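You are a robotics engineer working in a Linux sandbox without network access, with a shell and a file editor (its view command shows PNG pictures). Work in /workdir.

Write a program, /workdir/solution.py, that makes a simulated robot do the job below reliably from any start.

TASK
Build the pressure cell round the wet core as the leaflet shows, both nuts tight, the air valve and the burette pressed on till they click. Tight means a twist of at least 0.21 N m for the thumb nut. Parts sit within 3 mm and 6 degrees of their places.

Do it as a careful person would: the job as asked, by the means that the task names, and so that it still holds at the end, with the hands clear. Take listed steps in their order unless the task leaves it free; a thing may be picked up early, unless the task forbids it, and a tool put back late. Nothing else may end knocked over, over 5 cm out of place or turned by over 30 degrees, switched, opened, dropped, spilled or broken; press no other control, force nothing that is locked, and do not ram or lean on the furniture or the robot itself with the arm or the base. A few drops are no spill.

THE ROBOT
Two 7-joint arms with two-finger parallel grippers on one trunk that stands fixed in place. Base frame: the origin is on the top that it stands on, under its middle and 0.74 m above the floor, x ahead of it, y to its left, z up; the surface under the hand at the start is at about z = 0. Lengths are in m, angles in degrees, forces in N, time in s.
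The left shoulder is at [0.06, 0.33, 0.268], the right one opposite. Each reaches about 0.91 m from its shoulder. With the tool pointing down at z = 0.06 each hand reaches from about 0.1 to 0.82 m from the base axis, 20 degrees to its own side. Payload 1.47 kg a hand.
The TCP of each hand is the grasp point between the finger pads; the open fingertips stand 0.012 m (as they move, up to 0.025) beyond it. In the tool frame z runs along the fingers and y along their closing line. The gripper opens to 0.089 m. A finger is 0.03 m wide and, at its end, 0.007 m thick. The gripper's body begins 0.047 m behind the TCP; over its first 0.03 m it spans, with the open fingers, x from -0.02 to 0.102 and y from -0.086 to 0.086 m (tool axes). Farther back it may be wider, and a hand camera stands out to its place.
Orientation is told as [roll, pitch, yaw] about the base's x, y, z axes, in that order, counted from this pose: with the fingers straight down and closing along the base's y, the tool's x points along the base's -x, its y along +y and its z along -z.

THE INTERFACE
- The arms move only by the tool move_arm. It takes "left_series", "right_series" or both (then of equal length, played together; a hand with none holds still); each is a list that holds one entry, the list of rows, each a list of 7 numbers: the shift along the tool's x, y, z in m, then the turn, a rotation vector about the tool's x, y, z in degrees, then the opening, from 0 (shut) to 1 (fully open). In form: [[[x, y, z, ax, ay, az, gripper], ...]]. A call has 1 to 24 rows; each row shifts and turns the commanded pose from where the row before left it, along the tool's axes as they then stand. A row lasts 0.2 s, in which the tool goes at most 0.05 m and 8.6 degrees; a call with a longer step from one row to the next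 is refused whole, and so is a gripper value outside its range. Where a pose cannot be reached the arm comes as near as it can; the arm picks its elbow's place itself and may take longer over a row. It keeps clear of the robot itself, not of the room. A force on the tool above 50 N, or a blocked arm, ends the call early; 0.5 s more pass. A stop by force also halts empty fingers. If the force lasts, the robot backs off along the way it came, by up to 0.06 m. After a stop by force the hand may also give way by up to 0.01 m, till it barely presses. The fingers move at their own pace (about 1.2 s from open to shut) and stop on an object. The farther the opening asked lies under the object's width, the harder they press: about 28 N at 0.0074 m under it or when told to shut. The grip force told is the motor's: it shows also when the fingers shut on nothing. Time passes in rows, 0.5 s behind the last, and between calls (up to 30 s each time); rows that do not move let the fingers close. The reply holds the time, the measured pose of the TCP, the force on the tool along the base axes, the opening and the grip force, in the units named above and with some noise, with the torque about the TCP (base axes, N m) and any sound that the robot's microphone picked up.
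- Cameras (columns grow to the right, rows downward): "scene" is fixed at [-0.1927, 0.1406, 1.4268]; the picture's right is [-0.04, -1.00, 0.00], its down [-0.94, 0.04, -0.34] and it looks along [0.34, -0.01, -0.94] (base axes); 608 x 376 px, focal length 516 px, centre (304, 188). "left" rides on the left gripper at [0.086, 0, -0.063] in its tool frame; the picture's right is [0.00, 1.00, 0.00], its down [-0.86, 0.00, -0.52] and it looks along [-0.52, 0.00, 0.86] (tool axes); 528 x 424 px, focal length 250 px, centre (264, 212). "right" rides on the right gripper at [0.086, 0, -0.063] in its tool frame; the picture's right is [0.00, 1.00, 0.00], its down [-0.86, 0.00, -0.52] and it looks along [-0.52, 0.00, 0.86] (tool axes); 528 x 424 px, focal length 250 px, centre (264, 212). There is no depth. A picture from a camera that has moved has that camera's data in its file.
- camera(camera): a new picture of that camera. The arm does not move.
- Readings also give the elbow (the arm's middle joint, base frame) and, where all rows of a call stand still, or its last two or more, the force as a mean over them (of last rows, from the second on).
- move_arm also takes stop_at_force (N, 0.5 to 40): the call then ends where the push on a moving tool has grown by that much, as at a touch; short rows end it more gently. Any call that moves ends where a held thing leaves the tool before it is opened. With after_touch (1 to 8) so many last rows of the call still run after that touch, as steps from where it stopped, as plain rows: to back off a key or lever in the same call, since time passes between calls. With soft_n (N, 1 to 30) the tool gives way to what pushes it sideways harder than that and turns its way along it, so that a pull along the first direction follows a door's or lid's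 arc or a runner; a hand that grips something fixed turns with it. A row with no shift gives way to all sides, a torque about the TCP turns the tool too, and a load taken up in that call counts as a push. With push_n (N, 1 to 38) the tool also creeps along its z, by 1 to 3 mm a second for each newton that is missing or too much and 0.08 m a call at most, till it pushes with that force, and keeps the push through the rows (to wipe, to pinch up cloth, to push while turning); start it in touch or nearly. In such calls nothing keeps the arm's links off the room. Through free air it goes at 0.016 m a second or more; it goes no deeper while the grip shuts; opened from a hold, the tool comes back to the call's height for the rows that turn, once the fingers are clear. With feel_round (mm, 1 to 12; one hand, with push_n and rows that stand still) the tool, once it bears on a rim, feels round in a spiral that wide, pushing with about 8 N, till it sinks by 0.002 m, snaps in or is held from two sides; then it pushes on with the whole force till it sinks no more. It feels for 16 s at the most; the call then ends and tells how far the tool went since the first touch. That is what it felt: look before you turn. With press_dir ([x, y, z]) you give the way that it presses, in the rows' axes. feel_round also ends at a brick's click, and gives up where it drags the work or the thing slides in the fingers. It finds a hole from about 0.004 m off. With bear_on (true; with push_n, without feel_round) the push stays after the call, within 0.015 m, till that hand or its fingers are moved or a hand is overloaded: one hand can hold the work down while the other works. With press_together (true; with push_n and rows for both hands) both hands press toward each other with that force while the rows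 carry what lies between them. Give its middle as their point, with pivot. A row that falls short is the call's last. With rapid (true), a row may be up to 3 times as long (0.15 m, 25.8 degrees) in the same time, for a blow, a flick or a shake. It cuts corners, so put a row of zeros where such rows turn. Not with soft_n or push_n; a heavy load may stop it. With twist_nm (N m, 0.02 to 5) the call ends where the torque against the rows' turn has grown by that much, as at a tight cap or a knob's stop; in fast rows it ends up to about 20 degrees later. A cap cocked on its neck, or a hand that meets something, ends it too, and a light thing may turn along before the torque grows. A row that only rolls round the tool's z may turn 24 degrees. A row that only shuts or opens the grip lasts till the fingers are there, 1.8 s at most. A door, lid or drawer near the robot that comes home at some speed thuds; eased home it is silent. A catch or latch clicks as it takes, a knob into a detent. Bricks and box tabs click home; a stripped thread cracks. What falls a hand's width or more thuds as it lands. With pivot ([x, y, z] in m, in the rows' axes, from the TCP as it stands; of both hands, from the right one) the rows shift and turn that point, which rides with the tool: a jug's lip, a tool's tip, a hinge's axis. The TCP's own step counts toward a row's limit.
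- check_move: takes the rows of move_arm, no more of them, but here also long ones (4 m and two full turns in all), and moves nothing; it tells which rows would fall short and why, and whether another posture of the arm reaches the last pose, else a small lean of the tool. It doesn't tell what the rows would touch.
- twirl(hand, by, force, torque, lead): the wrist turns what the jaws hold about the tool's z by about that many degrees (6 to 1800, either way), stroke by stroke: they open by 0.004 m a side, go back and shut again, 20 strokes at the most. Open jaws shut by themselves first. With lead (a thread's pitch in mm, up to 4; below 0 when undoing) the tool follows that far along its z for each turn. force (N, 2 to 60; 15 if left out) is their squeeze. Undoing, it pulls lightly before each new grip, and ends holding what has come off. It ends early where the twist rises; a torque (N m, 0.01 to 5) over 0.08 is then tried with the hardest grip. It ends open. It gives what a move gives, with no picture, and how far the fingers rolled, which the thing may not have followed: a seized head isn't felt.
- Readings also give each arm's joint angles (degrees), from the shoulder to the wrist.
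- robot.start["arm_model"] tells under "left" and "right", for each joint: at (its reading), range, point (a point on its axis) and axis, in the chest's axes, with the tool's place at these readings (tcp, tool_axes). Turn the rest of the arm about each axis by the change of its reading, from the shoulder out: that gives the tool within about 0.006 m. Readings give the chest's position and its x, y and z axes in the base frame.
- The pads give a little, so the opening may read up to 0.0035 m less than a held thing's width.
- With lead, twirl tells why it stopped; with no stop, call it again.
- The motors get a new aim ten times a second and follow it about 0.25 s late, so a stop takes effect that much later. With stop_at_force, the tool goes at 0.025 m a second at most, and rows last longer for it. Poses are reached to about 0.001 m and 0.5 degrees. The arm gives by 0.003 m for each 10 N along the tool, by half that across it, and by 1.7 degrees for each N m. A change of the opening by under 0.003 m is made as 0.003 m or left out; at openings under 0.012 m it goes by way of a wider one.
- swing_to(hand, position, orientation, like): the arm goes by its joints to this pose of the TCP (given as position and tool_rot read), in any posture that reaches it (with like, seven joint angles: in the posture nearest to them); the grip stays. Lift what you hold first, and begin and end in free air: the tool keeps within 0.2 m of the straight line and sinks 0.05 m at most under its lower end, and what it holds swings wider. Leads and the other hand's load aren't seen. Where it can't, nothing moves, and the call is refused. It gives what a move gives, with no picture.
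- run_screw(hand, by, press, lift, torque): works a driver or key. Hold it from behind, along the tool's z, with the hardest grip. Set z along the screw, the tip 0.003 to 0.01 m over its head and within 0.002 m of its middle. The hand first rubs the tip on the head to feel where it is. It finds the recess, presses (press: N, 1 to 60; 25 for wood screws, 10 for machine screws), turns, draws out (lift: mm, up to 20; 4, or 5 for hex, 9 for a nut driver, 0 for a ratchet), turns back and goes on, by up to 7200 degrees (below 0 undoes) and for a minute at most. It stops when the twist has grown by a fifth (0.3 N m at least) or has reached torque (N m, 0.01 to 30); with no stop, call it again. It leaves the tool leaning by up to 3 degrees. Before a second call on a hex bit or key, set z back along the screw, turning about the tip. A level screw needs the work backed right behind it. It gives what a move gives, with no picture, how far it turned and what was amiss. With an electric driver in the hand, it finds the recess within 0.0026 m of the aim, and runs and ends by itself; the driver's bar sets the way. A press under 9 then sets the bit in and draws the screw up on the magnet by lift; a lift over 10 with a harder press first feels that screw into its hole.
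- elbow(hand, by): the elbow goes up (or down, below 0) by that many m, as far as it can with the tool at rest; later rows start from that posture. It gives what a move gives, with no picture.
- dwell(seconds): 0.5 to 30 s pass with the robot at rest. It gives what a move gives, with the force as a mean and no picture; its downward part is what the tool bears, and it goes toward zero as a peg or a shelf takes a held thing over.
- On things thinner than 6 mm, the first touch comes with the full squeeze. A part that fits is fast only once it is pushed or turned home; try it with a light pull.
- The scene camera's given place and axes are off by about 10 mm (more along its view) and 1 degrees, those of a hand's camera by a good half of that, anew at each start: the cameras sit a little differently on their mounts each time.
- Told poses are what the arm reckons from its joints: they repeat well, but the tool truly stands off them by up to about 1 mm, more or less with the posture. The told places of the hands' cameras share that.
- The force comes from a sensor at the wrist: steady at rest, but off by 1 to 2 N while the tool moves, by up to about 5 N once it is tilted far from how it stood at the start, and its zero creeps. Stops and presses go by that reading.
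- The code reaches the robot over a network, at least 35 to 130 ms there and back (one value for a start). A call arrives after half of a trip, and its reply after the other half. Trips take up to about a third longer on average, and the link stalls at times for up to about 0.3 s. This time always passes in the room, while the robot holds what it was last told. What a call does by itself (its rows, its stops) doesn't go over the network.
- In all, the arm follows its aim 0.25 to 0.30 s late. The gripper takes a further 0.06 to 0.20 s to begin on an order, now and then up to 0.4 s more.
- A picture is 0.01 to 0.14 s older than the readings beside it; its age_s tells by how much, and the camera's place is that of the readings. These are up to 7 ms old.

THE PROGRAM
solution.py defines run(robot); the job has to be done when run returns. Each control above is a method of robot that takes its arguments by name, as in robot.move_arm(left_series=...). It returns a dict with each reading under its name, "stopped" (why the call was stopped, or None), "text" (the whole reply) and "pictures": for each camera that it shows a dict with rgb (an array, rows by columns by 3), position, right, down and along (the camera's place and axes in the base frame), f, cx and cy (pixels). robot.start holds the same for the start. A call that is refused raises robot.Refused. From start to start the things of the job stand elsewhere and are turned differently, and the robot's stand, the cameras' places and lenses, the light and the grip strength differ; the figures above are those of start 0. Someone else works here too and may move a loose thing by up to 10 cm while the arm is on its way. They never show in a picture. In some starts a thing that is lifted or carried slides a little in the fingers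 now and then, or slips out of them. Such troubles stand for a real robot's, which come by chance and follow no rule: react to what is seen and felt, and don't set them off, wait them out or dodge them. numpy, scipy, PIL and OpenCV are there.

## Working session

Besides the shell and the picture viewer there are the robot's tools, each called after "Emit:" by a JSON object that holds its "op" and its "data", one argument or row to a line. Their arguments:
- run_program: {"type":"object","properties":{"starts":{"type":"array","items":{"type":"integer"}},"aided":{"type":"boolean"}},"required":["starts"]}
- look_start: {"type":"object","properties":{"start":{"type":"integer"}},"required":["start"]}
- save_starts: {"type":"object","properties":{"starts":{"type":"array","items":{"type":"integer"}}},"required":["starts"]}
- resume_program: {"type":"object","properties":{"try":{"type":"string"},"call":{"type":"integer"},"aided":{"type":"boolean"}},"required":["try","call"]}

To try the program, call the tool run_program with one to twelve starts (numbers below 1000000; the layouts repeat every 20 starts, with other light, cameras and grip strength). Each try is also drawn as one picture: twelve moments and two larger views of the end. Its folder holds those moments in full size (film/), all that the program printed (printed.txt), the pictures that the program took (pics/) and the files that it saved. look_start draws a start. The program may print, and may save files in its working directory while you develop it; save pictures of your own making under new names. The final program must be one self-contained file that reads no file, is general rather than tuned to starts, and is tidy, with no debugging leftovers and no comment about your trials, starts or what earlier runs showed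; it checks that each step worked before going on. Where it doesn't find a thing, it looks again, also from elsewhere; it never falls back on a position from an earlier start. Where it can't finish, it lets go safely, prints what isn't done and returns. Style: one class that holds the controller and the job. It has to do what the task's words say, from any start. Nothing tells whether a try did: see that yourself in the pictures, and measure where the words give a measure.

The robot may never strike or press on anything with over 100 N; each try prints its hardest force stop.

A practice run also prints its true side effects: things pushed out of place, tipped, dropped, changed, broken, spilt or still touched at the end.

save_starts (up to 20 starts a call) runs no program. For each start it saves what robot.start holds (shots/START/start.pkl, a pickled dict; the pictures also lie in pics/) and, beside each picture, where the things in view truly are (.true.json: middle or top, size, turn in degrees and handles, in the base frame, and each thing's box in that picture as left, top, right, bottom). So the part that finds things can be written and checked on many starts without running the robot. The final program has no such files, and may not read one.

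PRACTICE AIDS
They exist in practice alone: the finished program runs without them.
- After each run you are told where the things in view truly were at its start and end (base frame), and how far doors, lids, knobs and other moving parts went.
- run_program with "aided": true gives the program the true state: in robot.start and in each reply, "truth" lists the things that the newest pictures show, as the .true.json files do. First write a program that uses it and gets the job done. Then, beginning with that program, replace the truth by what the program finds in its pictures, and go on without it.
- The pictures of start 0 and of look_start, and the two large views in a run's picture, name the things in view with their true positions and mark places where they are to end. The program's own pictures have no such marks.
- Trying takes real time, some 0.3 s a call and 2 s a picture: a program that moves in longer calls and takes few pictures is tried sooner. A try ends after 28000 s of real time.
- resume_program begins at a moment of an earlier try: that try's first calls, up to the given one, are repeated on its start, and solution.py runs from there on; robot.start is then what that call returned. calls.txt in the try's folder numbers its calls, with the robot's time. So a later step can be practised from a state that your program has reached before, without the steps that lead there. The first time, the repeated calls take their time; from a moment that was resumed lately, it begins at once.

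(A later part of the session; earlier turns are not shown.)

Emit:
{"op": "run_program", "data": {
  "starts": [160,161,162,163,164,165,166,167,168,169,170,171],
  "aided": false
}}

```text
start 160: the program ran to its end; ended at 985 s after 518 calls; force stops 0; side effects: none; picture: runs/030_start160/film.png
truly, at the start (base frame, m): porous disc middle [0.224, 0.134, 0.006], turned 146.0 degrees; seal sleeve middle [0.362, 0.457, 0.008], turned -158.0 degrees; wet core middle [0.564, 0.235, 0.025], turned -22.0 degrees; seal collar middle [0.727, 0.204, 0.007], turned 145.0 degrees; cell head middle [0.469, 0.087, 0.018], turned 92.0 degrees; spacer middle [0.159, -0.078, 0.005], turned 176.0 degrees; spacer middle [0.109, 0.219, 0.005], turned -148.0 degrees; air valve middle [0.285, 0.247, 0.011], turned -129.0 degrees; burette middle [0.319, -0.134, 0.064], turned 134.0 degrees; thumb nut middle [0.202, 0.023, 0.008], turned -122.0 degrees; thumb nut middle [0.243, -0.042, 0.008], turned -68.0 degrees; leaflet middle [0.532, -0.123, 0.133], turned -130.0 degrees
truly, at the end (base frame, m): seal sleeve middle [0.414, 0.181, 0.042], turned 111.0 degrees; wet core middle [0.414, 0.18, 0.066], turned -67.0 degrees; seal collar middle [0.414, 0.18, 0.089], turned 113.0 degrees; cell head middle [0.414, 0.18, 0.113], turned 45.0 degrees; spacer middle [0.38, 0.146, 0.112], turned -79.0 degrees; spacer middle [0.448, 0.213, 0.112], turned -53.0 degrees; air valve middle [0.414, 0.18, 0.144], turned 60.0 degrees; burette middle [0.339, 0.106, 0.092], turned 178.0 degrees; thumb nut middle [0.38, 0.147, 0.125], turned 54.0 degrees; thumb nut middle [0.447, 0.214, 0.125], turned 67.0 degrees

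start 161: the program ran to its end; ended at 827 s after 386 calls; force stops 0; side effects: none; picture: runs/030_start161/film.png
truly, at the start (base frame, m): porous disc middle [0.638, 0.321, 0.006], turned 166.0 degrees; seal sleeve middle [0.442, 0.382, 0.008], turned -126.0 degrees; wet core middle [0.57, 0.414, 0.025], turned -99.0 degrees; seal collar middle [0.571, 0.229, 0.007], turned 140.0 degrees; cell head middle [0.342, 0.268, 0.018], turned 167.0 degrees; spacer middle [0.158, -0.012, 0.005], turned -25.0 degrees; spacer middle [0.193, 0.108, 0.005], turned -26.0 degrees; air valve middle [0.418, 0.074, 0.011], turned 4.0 degrees; burette middle [0.222, 0.062, 0.064], turned 100.0 degrees; thumb nut middle [0.371, 0.034, 0.008], turned 84.0 degrees; thumb nut middle [0.132, 0.149, 0.008], turned -1.0 degrees; leaflet middle [0.626, -0.027, 0.133], turned -131.0 degrees
truly, at the end (base frame, m): seal sleeve middle [0.414, 0.18, 0.042], turned -171.0 degrees; wet core middle [0.414, 0.18, 0.066], turned -159.0 degrees; seal collar middle [0.414, 0.18, 0.089], turned 113.0 degrees; cell head middle [0.414, 0.18, 0.113], turned 45.0 degrees; spacer middle [0.381, 0.147, 0.112], turned -102.0 degrees; air valve middle [0.414, 0.18, 0.144], turned -150.0 degrees; burette middle [0.339, 0.106, 0.092], turned 159.0 degrees; thumb nut middle [0.38, 0.147, 0.125], turned -152.0 degrees; thumb nut middle [0.447, 0.214, 0.125], turned 55.0 degrees

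start 162: the program ran to its end; ended at 845 s after 390 calls; force stops 0; side effects: none; picture: runs/030_start162/film.png
truly, at the start (base frame, m): porous disc middle [0.301, 0.246, 0.006], turned 24.0 degrees; seal sleeve middle [0.597, 0.45, 0.008], turned 9.0 degrees; wet core middle [0.471, 0.091, 0.025], turned -107.0 degrees; seal collar middle [0.758, 0.221, 0.007], turned -161.0 degrees; cell head middle [0.403, 0.43, 0.018], turned -47.0 degrees; spacer middle [0.345, 0.013, 0.005], turned -178.0 degrees; spacer middle [0.117, 0.187, 0.005], turned 153.0 degrees; air valve middle [0.578, 0.203, 0.011], turned 104.0 degrees; burette middle [0.186, -0.015, 0.064], turned 168.0 degrees; thumb nut middle [0.395, 0.323, 0.008], turned 140.0 degrees; thumb nut middle [0.262, 0.095, 0.008], turned 126.0 degrees; leaflet middle [0.557, -0.091, 0.133], turned -139.0 degrees
truly, at the end (base frame, m): seal sleeve middle [0.414, 0.18, 0.042], turned -22.0 degrees; wet core middle [0.414, 0.179, 0.066], turned -92.0 degrees; seal collar middle [0.414, 0.18, 0.089], turned 118.0 degrees; cell head middle [0.414, 0.18, 0.113], turned -135.0 degrees; spacer middle [0.381, 0.146, 0.112], turned -59.0 degrees; air valve middle [0.414, 0.18, 0.144], turned -115.0 degrees; burette middle [0.339, 0.106, 0.092], turned -177.0 degrees; thumb nut middle [0.38, 0.147, 0.125], turned -134.0 degrees; thumb nut middle [0.447, 0.214, 0.125], turned -104.0 degrees

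start 163: the program ran to its end; ended at 913 s after 429 calls; force stops 0; side effects: none; picture: runs/030_start163/film.png
truly, at the start (base frame, m): porous disc middle [0.521, 0.175, 0.006], turned -171.0 degrees; seal sleeve middle [0.64, 0.466, 0.008], turned -92.0 degrees; wet core middle [0.666, 0.29, 0.025], turned -166.0 degrees; seal collar middle [0.369, 0.422, 0.007], turned -128.0 degrees; cell head middle [0.257, 0.238, 0.018], turned -136.0 degrees; spacer middle [0.468, 0.101, 0.005], turned -148.0 degrees; spacer middle [0.262, -0.127, 0.005], turned -174.0 degrees; air valve middle [0.297, -0.069, 0.011], turned -25.0 degrees; burette middle [0.26, 0.052, 0.064], turned 150.0 degrees; thumb nut middle [0.129, 0.023, 0.008], turned -175.0 degrees; thumb nut middle [0.372, 0.01, 0.008], turned 176.0 degrees; leaflet middle [0.574, -0.074, 0.133], turned -139.0 degrees
truly, at the end (base frame, m): seal sleeve middle [0.414, 0.181, 0.042], turned -121.0 degrees; wet core middle [0.415, 0.18, 0.066], turned -136.0 degrees; seal collar middle [0.414, 0.18, 0.089], turned 157.0 degrees; cell head middle [0.415, 0.18, 0.113], turned -135.0 degrees; spacer middle [0.381, 0.147, 0.112], turned -88.0 degrees; air valve middle [0.415, 0.181, 0.144], turned 148.0 degrees; burette middle [0.339, 0.106, 0.092], turned -120.0 degrees; thumb nut middle [0.447, 0.214, 0.125], turned 18.0 degrees; thumb nut middle [0.38, 0.147, 0.125], turned -51.0 degrees

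start 164: the program ran to its end; ended at 879 s after 405 calls; force stops 0; side effects: none; picture: runs/030_start164/film.png
truly, at the start (base frame, m): porous disc middle [0.516, 0.135, 0.006], turned 149.0 degrees; seal sleeve middle [0.693, 0.478, 0.008], turned -83.0 degrees; wet core middle [0.359, 0.475, 0.025], turned 47.0 degrees; seal collar middle [0.635, 0.281, 0.007], turned -16.0 degrees; cell head middle [0.491, 0.338, 0.018], turned 34.0 degrees; spacer middle [0.115, -0.021, 0.005], turned 53.0 degrees; spacer middle [0.215, -0.222, 0.005], turned 38.0 degrees; air valve middle [0.44, 0.049, 0.011], turned 108.0 degrees; burette middle [0.294, -0.023, 0.064], turned 109.0 degrees; thumb nut middle [0.384, -0.011, 0.008], turned -81.0 degrees; thumb nut middle [0.313, 0.188, 0.008], turned 31.0 degrees; leaflet middle [0.634, 0.01, 0.133], turned -134.0 degrees
truly, at the end (base frame, m): seal sleeve middle [0.414, 0.181, 0.042], turned -114.0 degrees; wet core middle [0.414, 0.181, 0.066], turned 32.0 degrees; seal collar middle [0.414, 0.181, 0.089], turned -1.0 degrees; cell head middle [0.414, 0.18, 0.113], turned 45.0 degrees; spacer middle [0.448, 0.214, 0.112], turned 97.0 degrees; spacer middle [0.381, 0.147, 0.112], turned 22.0 degrees; air valve middle [0.414, 0.18, 0.144], turned -30.0 degrees; burette middle [0.339, 0.106, 0.092], turned 139.0 degrees; thumb nut middle [0.38, 0.147, 0.125], turned 54.0 degrees; thumb nut middle [0.447, 0.214, 0.125], turned 141.0 degrees

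start 165: the program ran to its end; ended at 945 s after 449 calls; force stops 0; side effects: none; picture: runs/030_start165/film.png
truly, at the start (base frame, m): porous disc middle [0.371, -0.009, 0.006], turned 172.0 degrees; seal sleeve middle [0.452, 0.37, 0.008], turned -153.0 degrees; wet core middle [0.491, 0.144, 0.025], turned -4.0 degrees; seal collar middle [0.555, 0.258, 0.007], turned 9.0 degrees; cell head middle [0.348, 0.304, 0.018], turned 148.0 degrees; spacer middle [0.158, -0.205, 0.005], turned -20.0 degrees; spacer middle [0.142, 0.062, 0.005], turned -15.0 degrees; air valve middle [0.116, 0.212, 0.011], turned -23.0 degrees; burette middle [0.127, -0.045, 0.064], turned 154.0 degrees; thumb nut middle [0.07, -0.108, 0.008], turned -174.0 degrees; thumb nut middle [0.053, -0.181, 0.008], turned 138.0 degrees; leaflet middle [0.625, -0.035, 0.133], turned -133.0 degrees
truly, at the end (base frame, m): seal sleeve middle [0.344, 0.11, 0.042], turned 138.0 degrees; wet core middle [0.344, 0.109, 0.066], turned -34.0 degrees; seal collar middle [0.344, 0.11, 0.089], turned -35.0 degrees; cell head middle [0.343, 0.109, 0.113], turned 45.0 degrees; spacer middle [0.31, 0.076, 0.112], turned 90.0 degrees; air valve middle [0.343, 0.109, 0.144], turned 46.0 degrees; burette middle [0.269, 0.035, 0.092], turned -161.0 degrees; thumb nut middle [0.31, 0.076, 0.125], turned -9.0 degrees; thumb nut middle [0.376, 0.143, 0.125], turned -71.0 degrees

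start 166: the program ran to its end; ended at 865 s after 408 calls; force stops 0; side effects: none; picture: runs/030_start166/film.png
truly, at the start (base frame, m): porous disc middle [0.53, 0.419, 0.006], turned -7.0 degrees; seal sleeve middle [0.499, 0.148, 0.008], turned 73.0 degrees; wet core middle [0.642, 0.223, 0.025], turned -131.0 degrees; seal collar middle [0.588, 0.35, 0.007], turned 43.0 degrees; cell head middle [0.263, 0.378, 0.018], turned 21.0 degrees; spacer middle [0.265, 0.25, 0.005], turned 152.0 degrees; spacer middle [0.207, 0.09, 0.005], turned 6.0 degrees; air valve middle [0.242, -0.024, 0.011], turned 152.0 degrees; burette middle [0.299, 0.001, 0.064], turned 113.0 degrees; thumb nut middle [0.439, 0.013, 0.008], turned -23.0 degrees; thumb nut middle [0.171, -0.123, 0.008], turned 159.0 degrees; leaflet middle [0.55, -0.08, 0.133], turned -139.0 degrees
truly, at the end (base frame, m): seal sleeve middle [0.414, 0.18, 0.042], turned 19.0 degrees; wet core middle [0.415, 0.18, 0.066], turned -161.0 degrees; seal collar middle [0.415, 0.18, 0.089], turned 37.0 degrees; cell head middle [0.414, 0.179, 0.113], turned 45.0 degrees; spacer middle [0.381, 0.147, 0.112], turned -179.0 degrees; air valve middle [0.414, 0.179, 0.144], turned 59.0 degrees; burette middle [0.339, 0.106, 0.092], turned 128.0 degrees; thumb nut middle [0.38, 0.147, 0.125], turned 78.0 degrees; thumb nut middle [0.447, 0.214, 0.125], turned -53.0 degrees

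start 167: the program ran to its end; ended at 830 s after 385 calls; force stops 0; side effects: none; picture: runs/030_start167/film.png
truly, at the start (base frame, m): porous disc middle [0.353, 0.245, 0.006], turned -78.0 degrees; seal sleeve middle [0.673, 0.246, 0.008], turned 13.0 degrees; wet core middle [0.58, 0.566, 0.025], turned 79.0 degrees; seal collar middle [0.523, 0.132, 0.007], turned -9.0 degrees; cell head middle [0.476, 0.362, 0.018], turned -99.0 degrees; spacer middle [0.382, -0.068, 0.005], turned 154.0 degrees; spacer middle [0.108, 0.109, 0.005], turned -25.0 degrees; air valve middle [0.349, -0.018, 0.011], turned 36.0 degrees; burette middle [0.198, -0.001, 0.064], turned 127.0 degrees; thumb nut middle [0.275, 0.155, 0.008], turned 81.0 degrees; thumb nut middle [0.269, -0.183, 0.008], turned -17.0 degrees; leaflet middle [0.564, -0.085, 0.133], turned -133.0 degrees
truly, at the end (base frame, m): seal sleeve middle [0.414, 0.18, 0.042], turned -33.0 degrees; wet core middle [0.414, 0.18, 0.066], turned 79.0 degrees; seal collar middle [0.414, 0.18, 0.089], turned -25.0 degrees; cell head middle [0.414, 0.18, 0.113], turned -135.0 degrees; spacer middle [0.381, 0.147, 0.112], turned 49.0 degrees; air valve middle [0.414, 0.18, 0.144], turned 46.0 degrees; burette middle [0.339, 0.106, 0.092], turned 157.0 degrees; thumb nut middle [0.447, 0.214, 0.125], turned -162.0 degrees; thumb nut middle [0.38, 0.147, 0.125], turned 167.0 degrees

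start 168: the program ran to its end; ended at 917 s after 457 calls; force stops 0; side effects: none; picture: runs/030_start168/film.png
truly, at the start (base frame, m): porous disc middle [0.454, 0.097, 0.006], turned -50.0 degrees; seal sleeve middle [0.42, 0.379, 0.008], turned -133.0 degrees; wet core middle [0.562, 0.283, 0.025], turned 16.0 degrees; seal collar middle [0.23, 0.338, 0.007], turned 157.0 degrees; cell head middle [0.216, 0.134, 0.018], turned -109.0 degrees; spacer middle [0.136, -0.042, 0.005], turned 29.0 degrees; spacer middle [0.117, -0.128, 0.005], turned -154.0 degrees; air valve middle [0.385, 0.191, 0.011], turned -45.0 degrees; burette middle [0.066, -0.097, 0.064], turned 127.0 degrees; thumb nut middle [0.269, -0.147, 0.008], turned -61.0 degrees; thumb nut middle [0.341, -0.069, 0.008], turned 14.0 degrees; leaflet middle [0.541, -0.107, 0.133], turned -136.0 degrees
truly, at the end (base frame, m): seal sleeve middle [0.344, 0.11, 0.042], turned 167.0 degrees; wet core middle [0.344, 0.11, 0.066], turned -44.0 degrees; seal collar middle [0.344, 0.109, 0.089], turned 114.0 degrees; cell head middle [0.343, 0.109, 0.113], turned -135.0 degrees; spacer middle [0.377, 0.142, 0.112], turned 60.0 degrees; spacer middle [0.31, 0.076, 0.112], turned -143.0 degrees; air valve middle [0.343, 0.109, 0.144], turned -34.0 degrees; burette middle [0.269, 0.035, 0.092], turned -157.0 degrees; thumb nut middle [0.31, 0.076, 0.125], turned 43.0 degrees; thumb nut middle [0.376, 0.143, 0.125], turned -142.0 degrees

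start 169: the program ran to its end; ended at 830 s after 375 calls; force stops 0; side effects: none; picture: runs/030_start169/film.png
truly, at the start (base frame, m): porous disc middle [0.48, 0.299, 0.006], turned -88.0 degrees; seal sleeve middle [0.572, 0.377, 0.008], turned -50.0 degrees; wet core middle [0.556, 0.243, 0.025], turned -163.0 degrees; seal collar middle [0.278, 0.392, 0.007], turned 29.0 degrees; cell head middle [0.351, 0.268, 0.018], turned -138.0 degrees; spacer middle [0.371, 0.05, 0.005], turned 29.0 degrees; spacer middle [0.538, 0.071, 0.005], turned 29.0 degrees; air valve middle [0.447, 0.068, 0.011], turned -58.0 degrees; burette middle [0.188, 0.042, 0.064], turned 116.0 degrees; thumb nut middle [0.243, 0.105, 0.008], turned 112.0 degrees; thumb nut middle [0.265, 0.043, 0.008], turned -21.0 degrees; leaflet middle [0.554, -0.123, 0.133], turned -136.0 degrees
truly, at the end (base frame, m): seal sleeve middle [0.414, 0.18, 0.042], turned -81.0 degrees; wet core middle [0.414, 0.18, 0.066], turned -163.0 degrees; seal collar middle [0.414, 0.18, 0.089], turned -16.0 degrees; cell head middle [0.415, 0.18, 0.113], turned -135.0 degrees; spacer middle [0.447, 0.213, 0.112], turned 89.0 degrees; spacer middle [0.38, 0.147, 0.112], turned -1.0 degrees; air valve middle [0.415, 0.18, 0.144], turned 149.0 degrees; burette middle [0.339, 0.106, 0.092], turned 176.0 degrees; thumb nut middle [0.38, 0.147, 0.125], turned -172.0 degrees; thumb nut middle [0.447, 0.214, 0.125], turned 149.0 degrees

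start 170: the program ran to its end; ended at 891 s after 405 calls; force stops 0; side effects: none; picture: runs/030_start170/film.png
truly, at the start (base frame, m): porous disc middle [0.461, 0.341, 0.006], turned 85.0 degrees; seal sleeve middle [0.62, 0.184, 0.008], turned 127.0 degrees; wet core middle [0.793, 0.35, 0.025], turned 179.0 degrees; seal collar middle [0.714, 0.147, 0.007], turned -121.0 degrees; cell head middle [0.325, 0.231, 0.018], turned -120.0 degrees; spacer middle [0.216, 0.179, 0.005], turned -36.0 degrees; spacer middle [0.396, 0.057, 0.005], turned 74.0 degrees; air valve middle [0.476, 0.047, 0.011], turned -102.0 degrees; burette middle [0.253, 0.072, 0.064], turned 117.0 degrees; thumb nut middle [0.507, 0.099, 0.008], turned 156.0 degrees; thumb nut middle [0.262, -0.032, 0.008], turned -2.0 degrees; leaflet middle [0.517, -0.127, 0.133], turned -134.0 degrees
truly, at the end (base frame, m): seal sleeve middle [0.414, 0.18, 0.042], turned 82.0 degrees; wet core middle [0.414, 0.179, 0.066], turned -166.0 degrees; seal collar middle [0.414, 0.179, 0.089], turned 164.0 degrees; cell head middle [0.413, 0.179, 0.113], turned -135.0 degrees; spacer middle [0.448, 0.214, 0.112], turned 39.0 degrees; spacer middle [0.38, 0.147, 0.112], turned -17.0 degrees; air valve middle [0.413, 0.179, 0.144], turned -45.0 degrees; burette middle [0.339, 0.106, 0.092], turned 178.0 degrees; thumb nut middle [0.38, 0.147, 0.125], turned -89.0 degrees; thumb nut middle [0.447, 0.214, 0.125], turned 161.0 degrees

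start 171: the program ran to its end; ended at 963 s after 469 calls; force stops 0; side effects: none; picture: runs/030_start171/film.png
truly, at the start (base frame, m): porous disc middle [0.514, 0.337, 0.006], turned 112.0 degrees; seal sleeve middle [0.39, 0.35, 0.008], turned 40.0 degrees; wet core middle [0.651, 0.344, 0.025], turned 43.0 degrees; seal collar middle [0.486, 0.098, 0.007], turned -70.0 degrees; cell head middle [0.36, -0.024, 0.018], turned -28.0 degrees; spacer middle [0.251, 0.236, 0.005], turned -173.0 degrees; spacer middle [0.239, -0.063, 0.005], turned -33.0 degrees; air valve middle [0.299, -0.12, 0.011], turned 145.0 degrees; burette middle [0.202, -0.014, 0.064], turned 133.0 degrees; thumb nut middle [0.269, 0.11, 0.008], turned -65.0 degrees; thumb nut middle [0.108, 0.114, 0.008], turned 19.0 degrees; leaflet middle [0.645, -0.014, 0.133], turned -140.0 degrees
truly, at the end (base frame, m): seal sleeve middle [0.414, 0.18, 0.042], turned -34.0 degrees; wet core middle [0.414, 0.181, 0.066], turned -32.0 degrees; seal collar middle [0.414, 0.181, 0.089], turned -74.0 degrees; cell head middle [0.414, 0.18, 0.113], turned 45.0 degrees; spacer middle [0.38, 0.147, 0.112], turned -23.0 degrees; spacer middle [0.447, 0.214, 0.112], turned -77.0 degrees; air valve middle [0.414, 0.18, 0.144], turned -59.0 degrees; burette middle [0.339, 0.106, 0.092], turned -168.0 degrees; thumb nut middle [0.447, 0.214, 0.125], turned 73.0 degrees; thumb nut middle [0.38, 0.147, 0.125], turned 129.0 degrees
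```

```bash
cd /workdir/runs; for d in 030_*; do echo "$d: $(cat $d/printed.txt | head -3)"; done; ls 030_start160 030_start160/pics | head -20; head -5 030_start160/calls.txt | cut -c1-300; grep -n "twirl" 030_start160/calls.txt | cut -c1-330 | tail -6; grep -c snap 030_start160/calls.txt
```

```text
030_start160: 
030_start161: 
030_start162: 
030_start163: 
030_start164: 
030_start165: 
030_start166: 
030_start167: 
030_start168: 
030_start169: 
030_start170: 
030_start171: 
030_start160:
calls.txt
film
film.png
pics
printed.txt
solution.py

030_start160/pics:
000_left.json
000_left.png
000_right.json
000_right.png
000_scene.json
000_scene.png
004_right.json
004_right.png
006_right.json
006_right.png
012_left.json
1 1.7 s swing_to
2 8.4 s swing_to
3 8.4 s camera
4 10.9 s swing_to
5 11.0 s camera
427:427 783.4 s twirl
433:433 808.6 s twirl
439:439 833.6 s twirl
445:445 866.7 s twirl
451:451 886.5 s twirl
457:457 906.0 s twirl
0
```

View /workdir/runs/030_start160/film.png

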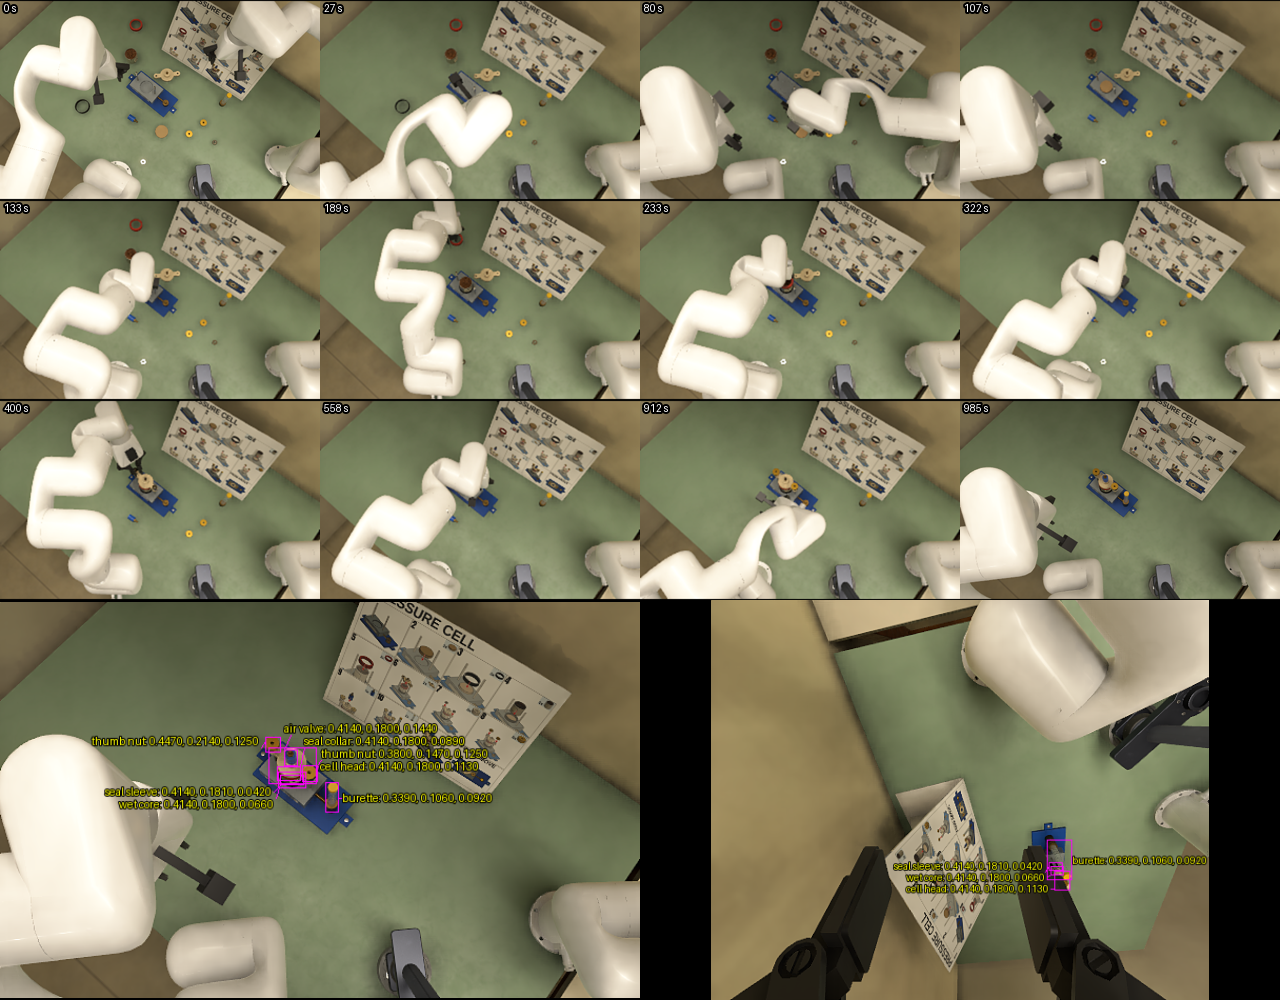

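```bash
cd /workdir/runs; for d in 026_*; do grep "^ *#.* twirl" $d/trace.txt | tail -2 | sed "s/.*M \(\[[^]]*\]\)/\1/" | cut -c1-260; done | sed 's/[0-9]\+\.[0-9]\+ s//' | head -24
```

```text
[0.09, 0.08, -0.02] {'stopped': 'the twist at the wrist rose to the torque asked for', 'fingers rolled': '35.0', 'strokes': '2'}
[0.01, 0.15, -0.01] {'stopped': 'the twist at the wrist rose to the torque asked for', 'strokes': '2'}
[0.08, -0.06, 0.01] {'stopped': 'the twist at the wrist rose to the torque asked for', 'fingers rolled': '34.0', 'strokes': '2'}
[0.07, -0.03, 0.0] {'stopped': 'the twist at the wrist rose to the torque asked for', 'fingers rolled': '1.0', 'strokes': '2'}
[-0.02, -0.07, 0.02] {'stopped': 'the twist at the wrist rose to the torque asked for', 'fingers rolled': '35.0', 'strokes': '2'}
[-0.03, -0.05, 0.0] {'stopped': 'the twist at the wrist rose to the torque asked for', 'fingers rolled': '28.0', 'strokes': '2'}
[-0.05, 0.11, 0.01] {'stopped': 'the twist at the wrist rose to the torque asked for', 'fingers rolled': '43.0', 'strokes': '2'}
[-0.03, 0.15, 0.02] {'stopped': 'the twist at the wrist rose to the torque asked for', 'fingers rolled': '1.0', 'strokes': '2'}
[0.0, 0.0, 0.02] {'stopped': 'the twist at the wrist rose to the torque asked for', 'fingers rolled': '1.0', 'strokes': '2'}
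[-0.01, -0.01, 0.02] {'stopped': 'the twist at the wrist rose to the torque asked for', 'fingers rolled': '1.0', 'strokes': '2'}
[-0.01, -0.1, 0.0] {'stopped': 'the twist at the wrist rose to the torque asked for', 'fingers rolled': '40.0', 'strokes': '2'}
[0.01, -0.15, 0.01] {'stopped': 'the twist at the wrist rose to the torque asked for', 'fingers rolled': '10.0', 'strokes': '2'}
[0.02, -0.03, 0.0] {'stopped': 'the twist at the wrist rose to the torque asked for', 'fingers rolled': '12.0', 'strokes': '2'}
[0.01, -0.07, 0.0] {'stopped': 'the twist at the wrist rose to the torque asked for', 'fingers rolled': '1.0', 'strokes': '2'}
[-0.01, -0.02, -0.01] {'stopped': 'the twist at the wrist rose to the torque asked for', 'fingers rolled': '33.0', 'strokes': '2'}
[0.0, 0.01, -0.01] {'stopped': 'the twist at the wrist rose to the torque asked for', 'fingers rolled': '1.0', 'strokes': '2'}
[-0.01, 0.15, 0.0] {'stopped': 'the twist at the wrist rose to the torque asked for', 'fingers rolled': '33.0', 'strokes': '2'}
[0.0, 0.12, 0.0] {'stopped': 'the twist at the wrist rose to the torque asked for', 'fingers rolled': '11.0', 'strokes': '2'}
[0.06, -0.17, -0.01] {'stopped': 'the twist at the wrist rose to the torque asked for', 'fingers rolled': '43.0', 'strokes': '2'}
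[0.09, -0.16, -0.01] {'stopped': 'the twist at the wrist rose to the torque asked for', 'fingers rolled': '44.0', 'strokes': '2'}
[0.15, 0.03, 0.02] {'stopped': 'the twist at the wrist rose to the torque asked for', 'fingers rolled': '16.0', 'strokes': '2'}
[0.11, 0.06, 0.01] {'stopped': 'the twist at the wrist rose to the torque asked for', 'fingers rolled': '16.0', 'strokes': '2'}
[0.04, 0.02, 0.02] {'stopped': 'the twist at the wrist rose to the torque asked for', 'fingers rolled': '1.0', 'strokes': '2'}
[0.05, 0.0, 0.02] {'stopped': 'the twist at the wrist rose to the torque asked for', 'fingers rolled': '1.0', 'strokes': '2'}
```

```bash
cd /workdir/runs; cat 02[0-6]_*/trace.txt | grep "^ *#.* twirl" | sed "s/.*M \[[^]]*\]//; s/'fingers rolled.*//" | sort | uniq -c | sort -rn | cut -c1-300; for d in 02[0-6]_*; do grep "< twirl" $d/trace.txt | tail -2 | grep -v "rose" | sed "s/^/$d/"; done | cut -c1-200
```

```text
    249  {
     96  {'stopped': 'the twist at the wrist rose to the torque asked for', 
      5  {'stopped': 'it turns too hard, or the strokes slip, at about 0.28 N m', 
      4  {'stopped': 'it turns too hard, or the strokes slip, at about 0.26 N m', 
      3  {'stopped': 'the twist at the wrist rose to the torque asked for', 'strokes': '2'}
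      3  {'stopped': 'it turns too hard, or the strokes slip, at about 0.25 N m', 
      2  {'stopped': 'it turns too hard, or the strokes slip, at about 0.24 N m', 
```

Emit:
{"op": "run_program", "data": {
  "starts": [172,173,174,175,176,177,178,179,185,192,194,198],
  "aided": false
}}

```text
start 172: the program ran to its end; ended at 880 s after 405 calls; force stops 0; side effects: none; picture: runs/031_start172/film.png
truly, at the start (base frame, m): porous disc middle [0.6, 0.433, 0.006], turned 139.0 degrees; seal sleeve middle [0.67, 0.239, 0.008], turned -166.0 degrees; wet core middle [0.443, 0.056, 0.025], turned 11.0 degrees; seal collar middle [0.533, 0.137, 0.007], turned 24.0 degrees; cell head middle [0.41, 0.357, 0.018], turned -94.0 degrees; spacer middle [0.248, 0.048, 0.005], turned 32.0 degrees; spacer middle [0.303, 0.157, 0.005], turned 146.0 degrees; air valve middle [0.184, -0.116, 0.011], turned -172.0 degrees; burette middle [0.264, -0.014, 0.064], turned 170.0 degrees; thumb nut middle [0.338, 0.196, 0.008], turned -31.0 degrees; thumb nut middle [0.313, -0.038, 0.008], turned 41.0 degrees; leaflet middle [0.531, -0.122, 0.133], turned -129.0 degrees
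truly, at the end (base frame, m): seal sleeve middle [0.415, 0.181, 0.042], turned 139.0 degrees; wet core middle [0.415, 0.181, 0.066], turned 58.0 degrees; seal collar middle [0.414, 0.181, 0.089], turned 7.0 degrees; cell head middle [0.414, 0.179, 0.113], turned -135.0 degrees; spacer middle [0.381, 0.147, 0.112], turned 8.0 degrees; spacer middle [0.447, 0.213, 0.112], turned 42.0 degrees; air valve middle [0.414, 0.179, 0.144], turned 45.0 degrees; burette middle [0.339, 0.106, 0.092], turned -175.0 degrees; thumb nut middle [0.447, 0.214, 0.125], turned 120.0 degrees; thumb nut middle [0.38, 0.147, 0.125], turned 148.0 degrees

start 173: the program ran to its end; ended at 1013 s after 511 calls; force stops 0; side effects: none; picture: runs/031_start173/film.png
truly, at the start (base frame, m): porous disc middle [0.468, 0.408, 0.006], turned -99.0 degrees; seal sleeve middle [0.451, 0.102, 0.008], turned -93.0 degrees; wet core middle [0.39, 0.518, 0.025], turned -165.0 degrees; seal collar middle [0.613, 0.408, 0.007], turned -109.0 degrees; cell head middle [0.239, 0.185, 0.018], turned 55.0 degrees; spacer middle [0.361, -0.008, 0.005], turned 110.0 degrees; spacer middle [0.117, 0.146, 0.005], turned 168.0 degrees; air valve middle [0.368, -0.127, 0.011], turned -155.0 degrees; burette middle [0.125, -0.024, 0.064], turned 130.0 degrees; thumb nut middle [0.209, 0.06, 0.008], turned 12.0 degrees; thumb nut middle [0.276, -0.065, 0.008], turned -96.0 degrees; leaflet middle [0.621, 0.013, 0.133], turned -141.0 degrees
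truly, at the end (base frame, m): seal sleeve middle [0.414, 0.181, 0.042], turned -41.0 degrees; wet core middle [0.414, 0.181, 0.066], turned 165.0 degrees; seal collar middle [0.415, 0.181, 0.089], turned -171.0 degrees; cell head middle [0.414, 0.18, 0.113], turned 45.0 degrees; spacer middle [0.381, 0.148, 0.112], turned 112.0 degrees; air valve middle [0.414, 0.18, 0.144], turned 60.0 degrees; burette middle [0.339, 0.106, 0.092], turned -156.0 degrees; thumb nut middle [0.447, 0.214, 0.125], turned 128.0 degrees; thumb nut middle [0.38, 0.147, 0.125], turned 62.0 degrees

start 174: the program ran to its end; ended at 1004 s after 499 calls; force stops 0; side effects: none; picture: runs/031_start174/film.png
truly, at the start (base frame, m): porous disc middle [0.33, -0.069, 0.006], turned -124.0 degrees; seal sleeve middle [0.232, 0.312, 0.008], turned -79.0 degrees; wet core middle [0.313, 0.448, 0.025], turned 39.0 degrees; seal collar middle [0.171, 0.193, 0.007], turned 41.0 degrees; cell head middle [0.117, -0.039, 0.018], turned 73.0 degrees; spacer middle [0.04, -0.153, 0.005], turned -127.0 degrees; spacer middle [0.283, 0.148, 0.005], turned 161.0 degrees; air valve middle [0.012, -0.208, 0.011], turned 89.0 degrees; burette middle [0.259, -0.203, 0.064], turned -163.0 degrees; thumb nut middle [0.285, -0.268, 0.008], turned -89.0 degrees; thumb nut middle [0.351, -0.179, 0.008], turned -64.0 degrees; leaflet middle [0.503, 0.019, 0.133], turned -95.0 degrees
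truly, at the end (base frame, m): seal sleeve middle [0.214, 0.07, 0.042], turned -67.0 degrees; wet core middle [0.214, 0.069, 0.066], turned -75.0 degrees; seal collar middle [0.214, 0.069, 0.089], turned 45.0 degrees; cell head middle [0.215, 0.071, 0.113], turned 90.0 degrees; spacer middle [0.216, 0.117, 0.112], turned -127.0 degrees; spacer middle [0.215, 0.024, 0.112], turned -169.0 degrees; air valve middle [0.215, 0.071, 0.144], turned 0.0 degrees; burette middle [0.215, -0.035, 0.092], turned 152.0 degrees; thumb nut middle [0.215, 0.117, 0.125], turned -47.0 degrees; thumb nut middle [0.215, 0.023, 0.125], turned 60.0 degrees

start 175: the program ran to its end; ended at 814 s after 376 calls; force stops 0; side effects: none; picture: runs/031_start175/film.png
truly, at the start (base frame, m): porous disc middle [0.524, 0.43, 0.006], turned 166.0 degrees; seal sleeve middle [0.403, 0.354, 0.008], turned -24.0 degrees; wet core middle [0.52, 0.285, 0.025], turned 106.0 degrees; seal collar middle [0.681, 0.319, 0.007], turned 92.0 degrees; cell head middle [0.297, 0.176, 0.018], turned -144.0 degrees; spacer middle [0.403, 0.017, 0.005], turned 11.0 degrees; spacer middle [0.266, 0.042, 0.005], turned 8.0 degrees; air valve middle [0.468, 0.051, 0.011], turned -177.0 degrees; burette middle [0.32, -0.055, 0.064], turned 161.0 degrees; thumb nut middle [0.144, 0.083, 0.008], turned -49.0 degrees; thumb nut middle [0.502, 0.089, 0.008], turned -159.0 degrees; leaflet middle [0.536, -0.086, 0.133], turned -133.0 degrees
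truly, at the end (base frame, m): seal sleeve middle [0.414, 0.18, 0.042], turned -70.0 degrees; wet core middle [0.415, 0.18, 0.066], turned 76.0 degrees; seal collar middle [0.415, 0.18, 0.089], turned 31.0 degrees; cell head middle [0.414, 0.18, 0.113], turned -135.0 degrees; spacer middle [0.381, 0.147, 0.112], turned 11.0 degrees; spacer middle [0.448, 0.213, 0.112], turned 8.0 degrees; air valve middle [0.414, 0.18, 0.144], turned -24.0 degrees; burette middle [0.339, 0.106, 0.092], turned -175.0 degrees; thumb nut middle [0.447, 0.214, 0.125], turned 86.0 degrees; thumb nut middle [0.38, 0.147, 0.125], turned -66.0 degrees

start 176: the program ran to its end; ended at 986 s after 486 calls; force stops 0; side effects: none; picture: runs/031_start176/film.png
truly, at the start (base frame, m): seal sleeve middle [0.351, 0.389, 0.008], turned 86.0 degrees; wet core middle [0.315, 0.232, 0.025], turned 152.0 degrees; seal collar middle [0.112, 0.231, 0.007], turned 66.0 degrees; cell head middle [0.091, 0.087, 0.018], turned -82.0 degrees; spacer middle [0.02, 0.208, 0.005], turned -63.0 degrees; spacer middle [0.365, 0.086, 0.005], turned -95.0 degrees; air valve middle [0.277, 0.109, 0.011], turned 7.0 degrees; burette middle [0.234, -0.173, 0.064], turned 155.0 degrees; thumb nut middle [0.312, -0.002, 0.008], turned 169.0 degrees; thumb nut middle [0.091, -0.007, 0.008], turned 99.0 degrees; leaflet middle [0.521, 0.003, 0.133], turned -87.0 degrees
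truly, at the end (base frame, m): seal sleeve middle [0.216, 0.12, 0.042], turned 9.0 degrees; wet core middle [0.216, 0.12, 0.066], turned 152.0 degrees; seal collar middle [0.216, 0.12, 0.089], turned 32.0 degrees; cell head middle [0.216, 0.12, 0.113], turned -90.0 degrees; spacer middle [0.216, 0.166, 0.112], turned -62.0 degrees; spacer middle [0.216, 0.073, 0.112], turned -95.0 degrees; air valve middle [0.216, 0.12, 0.144], turned 26.0 degrees; burette middle [0.215, 0.015, 0.092], turned -115.0 degrees; thumb nut middle [0.215, 0.073, 0.125], turned -104.0 degrees; thumb nut middle [0.215, 0.167, 0.125], turned -133.0 degrees

start 177: the program ran to its end; ended at 951 s after 466 calls; force stops 0; side effects: none; picture: runs/031_start177/film.png
truly, at the start (base frame, m): porous disc middle [0.246, 0.392, 0.006], turned 81.0 degrees; seal sleeve middle [0.559, 0.309, 0.008], turned -36.0 degrees; wet core middle [0.31, 0.463, 0.025], turned -43.0 degrees; seal collar middle [0.22, 0.194, 0.007], turned -94.0 degrees; spacer middle [0.329, -0.218, 0.005], turned -8.0 degrees; spacer middle [0.218, -0.03, 0.005], turned 45.0 degrees; air valve middle [0.275, -0.051, 0.011], turned 109.0 degrees; burette middle [0.061, -0.052, 0.064], turned 134.0 degrees; thumb nut middle [0.186, -0.276, 0.008], turned 51.0 degrees; leaflet middle [0.525, -0.07, 0.133], turned -135.0 degrees
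truly, at the end (base frame, m): seal sleeve middle [0.272, 0.11, 0.042], turned 174.0 degrees; wet core middle [0.273, 0.11, 0.066], turned -118.0 degrees; seal collar middle [0.272, 0.11, 0.089], turned -110.0 degrees; cell head middle [0.273, 0.109, 0.113], turned -135.0 degrees; spacer middle [0.306, 0.143, 0.112], turned -172.0 degrees; spacer middle [0.239, 0.075, 0.112], turned 156.0 degrees; air valve middle [0.273, 0.109, 0.144], turned -60.0 degrees; burette middle [0.198, 0.035, 0.092], turned 105.0 degrees; thumb nut middle [0.239, 0.076, 0.125], turned 153.0 degrees; thumb nut middle [0.305, 0.143, 0.125], turned -170.0 degrees

start 178: the program ran to its end; ended at 1056 s after 522 calls; force stops 0; side effects: none; picture: runs/031_start178/film.png
truly, at the start (base frame, m): porous disc middle [0.388, 0.414, 0.006], turned -11.0 degrees; seal sleeve middle [0.604, 0.294, 0.008], turned 143.0 degrees; wet core middle [0.28, 0.385, 0.025], turned -45.0 degrees; seal collar middle [0.516, 0.244, 0.007], turned -106.0 degrees; cell head middle [0.22, 0.27, 0.018], turned 61.0 degrees; spacer middle [0.075, -0.017, 0.005], turned -75.0 degrees; spacer middle [0.193, 0.01, 0.005], turned 119.0 degrees; air valve middle [0.431, 0.179, 0.011], turned -148.0 degrees; burette middle [0.247, -0.016, 0.064], turned 169.0 degrees; thumb nut middle [0.269, -0.213, 0.008], turned -180.0 degrees; thumb nut middle [0.156, 0.074, 0.008], turned -95.0 degrees; leaflet middle [0.527, -0.03, 0.133], turned -143.0 degrees
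truly, at the end (base frame, m): seal sleeve middle [0.343, 0.179, 0.042], turned 69.0 degrees; wet core middle [0.343, 0.179, 0.066], turned -45.0 degrees; seal collar middle [0.343, 0.179, 0.089], turned -106.0 degrees; cell head middle [0.344, 0.18, 0.113], turned 45.0 degrees; spacer middle [0.31, 0.147, 0.112], turned 168.0 degrees; air valve middle [0.344, 0.18, 0.144], turned -78.0 degrees; burette middle [0.269, 0.106, 0.092], turned -155.0 degrees; thumb nut middle [0.376, 0.214, 0.125], turned -47.0 degrees; thumb nut middle [0.31, 0.147, 0.125], turned 17.0 degrees

start 179: the program ran to its end; ended at 356 s after 171 calls; force stops 0; side effects: none; picture: runs/031_start179/film.png
truly, at the start (base frame, m): porous disc middle [0.382, 0.28, 0.006], turned 59.0 degrees; seal sleeve middle [0.534, 0.428, 0.008], turned 107.0 degrees; wet core middle [0.512, 0.317, 0.025], turned -3.0 degrees; seal collar middle [0.646, 0.367, 0.007], turned -105.0 degrees; cell head middle [0.365, 0.428, 0.018], turned -78.0 degrees; spacer middle [0.318, 0.209, 0.005], turned -132.0 degrees; spacer middle [0.181, -0.147, 0.005], turned -167.0 degrees; air valve middle [0.408, 0.037, 0.011], turned -164.0 degrees; burette middle [0.164, -0.013, 0.064], turned 161.0 degrees; thumb nut middle [0.147, 0.052, 0.008], turned 156.0 degrees; thumb nut middle [0.431, 0.102, 0.008], turned 107.0 degrees; leaflet middle [0.61, -0.026, 0.133], turned -133.0 degrees
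truly, at the end (base frame, m): seal sleeve middle [0.415, 0.18, 0.042], turned 49.0 degrees; wet core middle [0.414, 0.181, 0.066], turned -33.0 degrees; cell head middle [0.365, 0.428, 0.018], turned -78.0 degrees; spacer middle [0.318, 0.209, 0.005], turned -132.0 degrees; spacer middle [0.181, -0.147, 0.005], turned -167.0 degrees; air valve middle [0.408, 0.037, 0.011], turned -164.0 degrees; burette middle [0.164, -0.013, 0.064], turned 161.0 degrees; thumb nut middle [0.147, 0.052, 0.008], turned 156.0 degrees; thumb nut middle [0.431, 0.102, 0.008], turned 107.0 degrees
Stopped: the seal collar was not found. Not done: fit the seal collar, fit the cell head, fit the spacer, fit the spacer, fit the thumb nut, fit the thumb nut, tighten the thumb nuts, fit the air valve, fit the burette.

start 185: the program ran to its end; ended at 843 s after 386 calls; force stops 0; side effects: none; picture: runs/031_start185/film.png
truly, at the start (base frame, m): porous disc middle [0.371, -0.009, 0.006], turned 172.0 degrees; seal sleeve middle [0.452, 0.37, 0.008], turned -153.0 degrees; wet core middle [0.491, 0.144, 0.025], turned -4.0 degrees; seal collar middle [0.555, 0.258, 0.007], turned 9.0 degrees; cell head middle [0.348, 0.304, 0.018], turned 148.0 degrees; spacer middle [0.158, -0.205, 0.005], turned -20.0 degrees; spacer middle [0.142, 0.062, 0.005], turned -15.0 degrees; air valve middle [0.116, 0.212, 0.011], turned -23.0 degrees; burette middle [0.127, -0.045, 0.064], turned 154.0 degrees; thumb nut middle [0.07, -0.108, 0.008], turned -174.0 degrees; thumb nut middle [0.053, -0.181, 0.008], turned 138.0 degrees; leaflet middle [0.625, -0.035, 0.133], turned -133.0 degrees
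truly, at the end (base frame, m): seal sleeve middle [0.343, 0.109, 0.042], turned 132.0 degrees; wet core middle [0.343, 0.109, 0.066], turned -4.0 degrees; seal collar middle [0.343, 0.109, 0.089], turned -5.0 degrees; cell head middle [0.344, 0.11, 0.113], turned 45.0 degrees; spacer middle [0.31, 0.075, 0.112], turned -34.0 degrees; air valve middle [0.344, 0.109, 0.144], turned -150.0 degrees; burette middle [0.269, 0.035, 0.092], turned -161.0 degrees; thumb nut middle [0.31, 0.076, 0.125], turned -51.0 degrees; thumb nut middle [0.376, 0.143, 0.125], turned -95.0 degrees

start 192: the program ran to its end; ended at 887 s after 414 calls; force stops 0; side effects: none; picture: runs/031_start192/film.png
truly, at the start (base frame, m): porous disc middle [0.6, 0.433, 0.006], turned 139.0 degrees; seal sleeve middle [0.67, 0.239, 0.008], turned -166.0 degrees; wet core middle [0.443, 0.056, 0.025], turned 11.0 degrees; seal collar middle [0.533, 0.137, 0.007], turned 24.0 degrees; cell head middle [0.41, 0.357, 0.018], turned -94.0 degrees; spacer middle [0.248, 0.048, 0.005], turned 32.0 degrees; spacer middle [0.303, 0.157, 0.005], turned 146.0 degrees; air valve middle [0.184, -0.116, 0.011], turned -172.0 degrees; burette middle [0.264, -0.014, 0.064], turned 170.0 degrees; thumb nut middle [0.338, 0.196, 0.008], turned -31.0 degrees; thumb nut middle [0.313, -0.038, 0.008], turned 41.0 degrees; leaflet middle [0.531, -0.122, 0.133], turned -129.0 degrees
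truly, at the end (base frame, m): seal sleeve middle [0.414, 0.181, 0.042], turned -166.0 degrees; wet core middle [0.414, 0.181, 0.066], turned 11.0 degrees; seal collar middle [0.414, 0.18, 0.089], turned 37.0 degrees; cell head middle [0.414, 0.18, 0.114], turned -135.0 degrees; spacer middle [0.38, 0.147, 0.113], turned -152.0 degrees; air valve middle [0.413, 0.18, 0.144], turned 38.0 degrees; burette middle [0.339, 0.106, 0.092], turned -145.0 degrees; thumb nut middle [0.447, 0.214, 0.126], turned -20.0 degrees; thumb nut middle [0.38, 0.147, 0.126], turned -10.0 degrees

start 194: the program ran to its end; ended at 1000 s after 498 calls; force stops 0; side effects: none; picture: runs/031_start194/film.png
truly, at the start (base frame, m): porous disc middle [0.33, -0.07, 0.006], turned -124.0 degrees; seal sleeve middle [0.232, 0.312, 0.008], turned -79.0 degrees; wet core middle [0.313, 0.448, 0.025], turned 39.0 degrees; seal collar middle [0.171, 0.193, 0.007], turned 41.0 degrees; cell head middle [0.117, -0.039, 0.018], turned 73.0 degrees; spacer middle [0.04, -0.153, 0.005], turned -127.0 degrees; spacer middle [0.283, 0.148, 0.005], turned 161.0 degrees; air valve middle [0.012, -0.208, 0.011], turned 89.0 degrees; burette middle [0.259, -0.204, 0.064], turned -163.0 degrees; thumb nut middle [0.285, -0.268, 0.008], turned -89.0 degrees; thumb nut middle [0.351, -0.179, 0.008], turned -64.0 degrees; leaflet middle [0.503, 0.019, 0.133], turned -95.0 degrees
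truly, at the end (base frame, m): seal sleeve middle [0.215, 0.07, 0.042], turned -137.0 degrees; wet core middle [0.215, 0.07, 0.066], turned -66.0 degrees; seal collar middle [0.214, 0.07, 0.089], turned 52.0 degrees; cell head middle [0.215, 0.071, 0.113], turned -90.0 degrees; spacer middle [0.214, 0.023, 0.112], turned -169.0 degrees; air valve middle [0.215, 0.071, 0.144], turned 15.0 degrees; burette middle [0.215, -0.035, 0.092], turned -163.0 degrees; thumb nut middle [0.215, 0.117, 0.125], turned 49.0 degrees; thumb nut middle [0.215, 0.023, 0.125], turned 104.0 degrees

start 198: the program ran to its end; ended at 1006 s after 442 calls; force stops 0; side effects: none; picture: runs/031_start198/film.png
truly, at the start (base frame, m): porous disc middle [0.388, 0.414, 0.006], turned -11.0 degrees; seal sleeve middle [0.604, 0.294, 0.008], turned 143.0 degrees; wet core middle [0.28, 0.385, 0.025], turned -45.0 degrees; seal collar middle [0.516, 0.244, 0.007], turned -106.0 degrees; cell head middle [0.22, 0.27, 0.018], turned 61.0 degrees; spacer middle [0.193, 0.01, 0.005], turned 119.0 degrees; air valve middle [0.431, 0.179, 0.011], turned -148.0 degrees; burette middle [0.247, -0.016, 0.064], turned 169.0 degrees; thumb nut middle [0.269, -0.213, 0.008], turned -180.0 degrees; leaflet middle [0.527, -0.03, 0.133], turned -143.0 degrees
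truly, at the end (base frame, m): seal sleeve middle [0.343, 0.18, 0.042], turned 68.0 degrees; wet core middle [0.344, 0.18, 0.066], turned -45.0 degrees; seal collar middle [0.343, 0.18, 0.089], turned -105.0 degrees; cell head middle [0.343, 0.18, 0.114], turned 45.0 degrees; spacer middle [0.31, 0.146, 0.113], turned 159.0 degrees; air valve middle [0.343, 0.18, 0.145], turned -42.0 degrees; burette middle [0.269, 0.106, 0.092], turned -158.0 degrees; thumb nut middle [0.376, 0.214, 0.126], turned -60.0 degrees; thumb nut middle [0.31, 0.147, 0.126], turned 106.0 degrees
```

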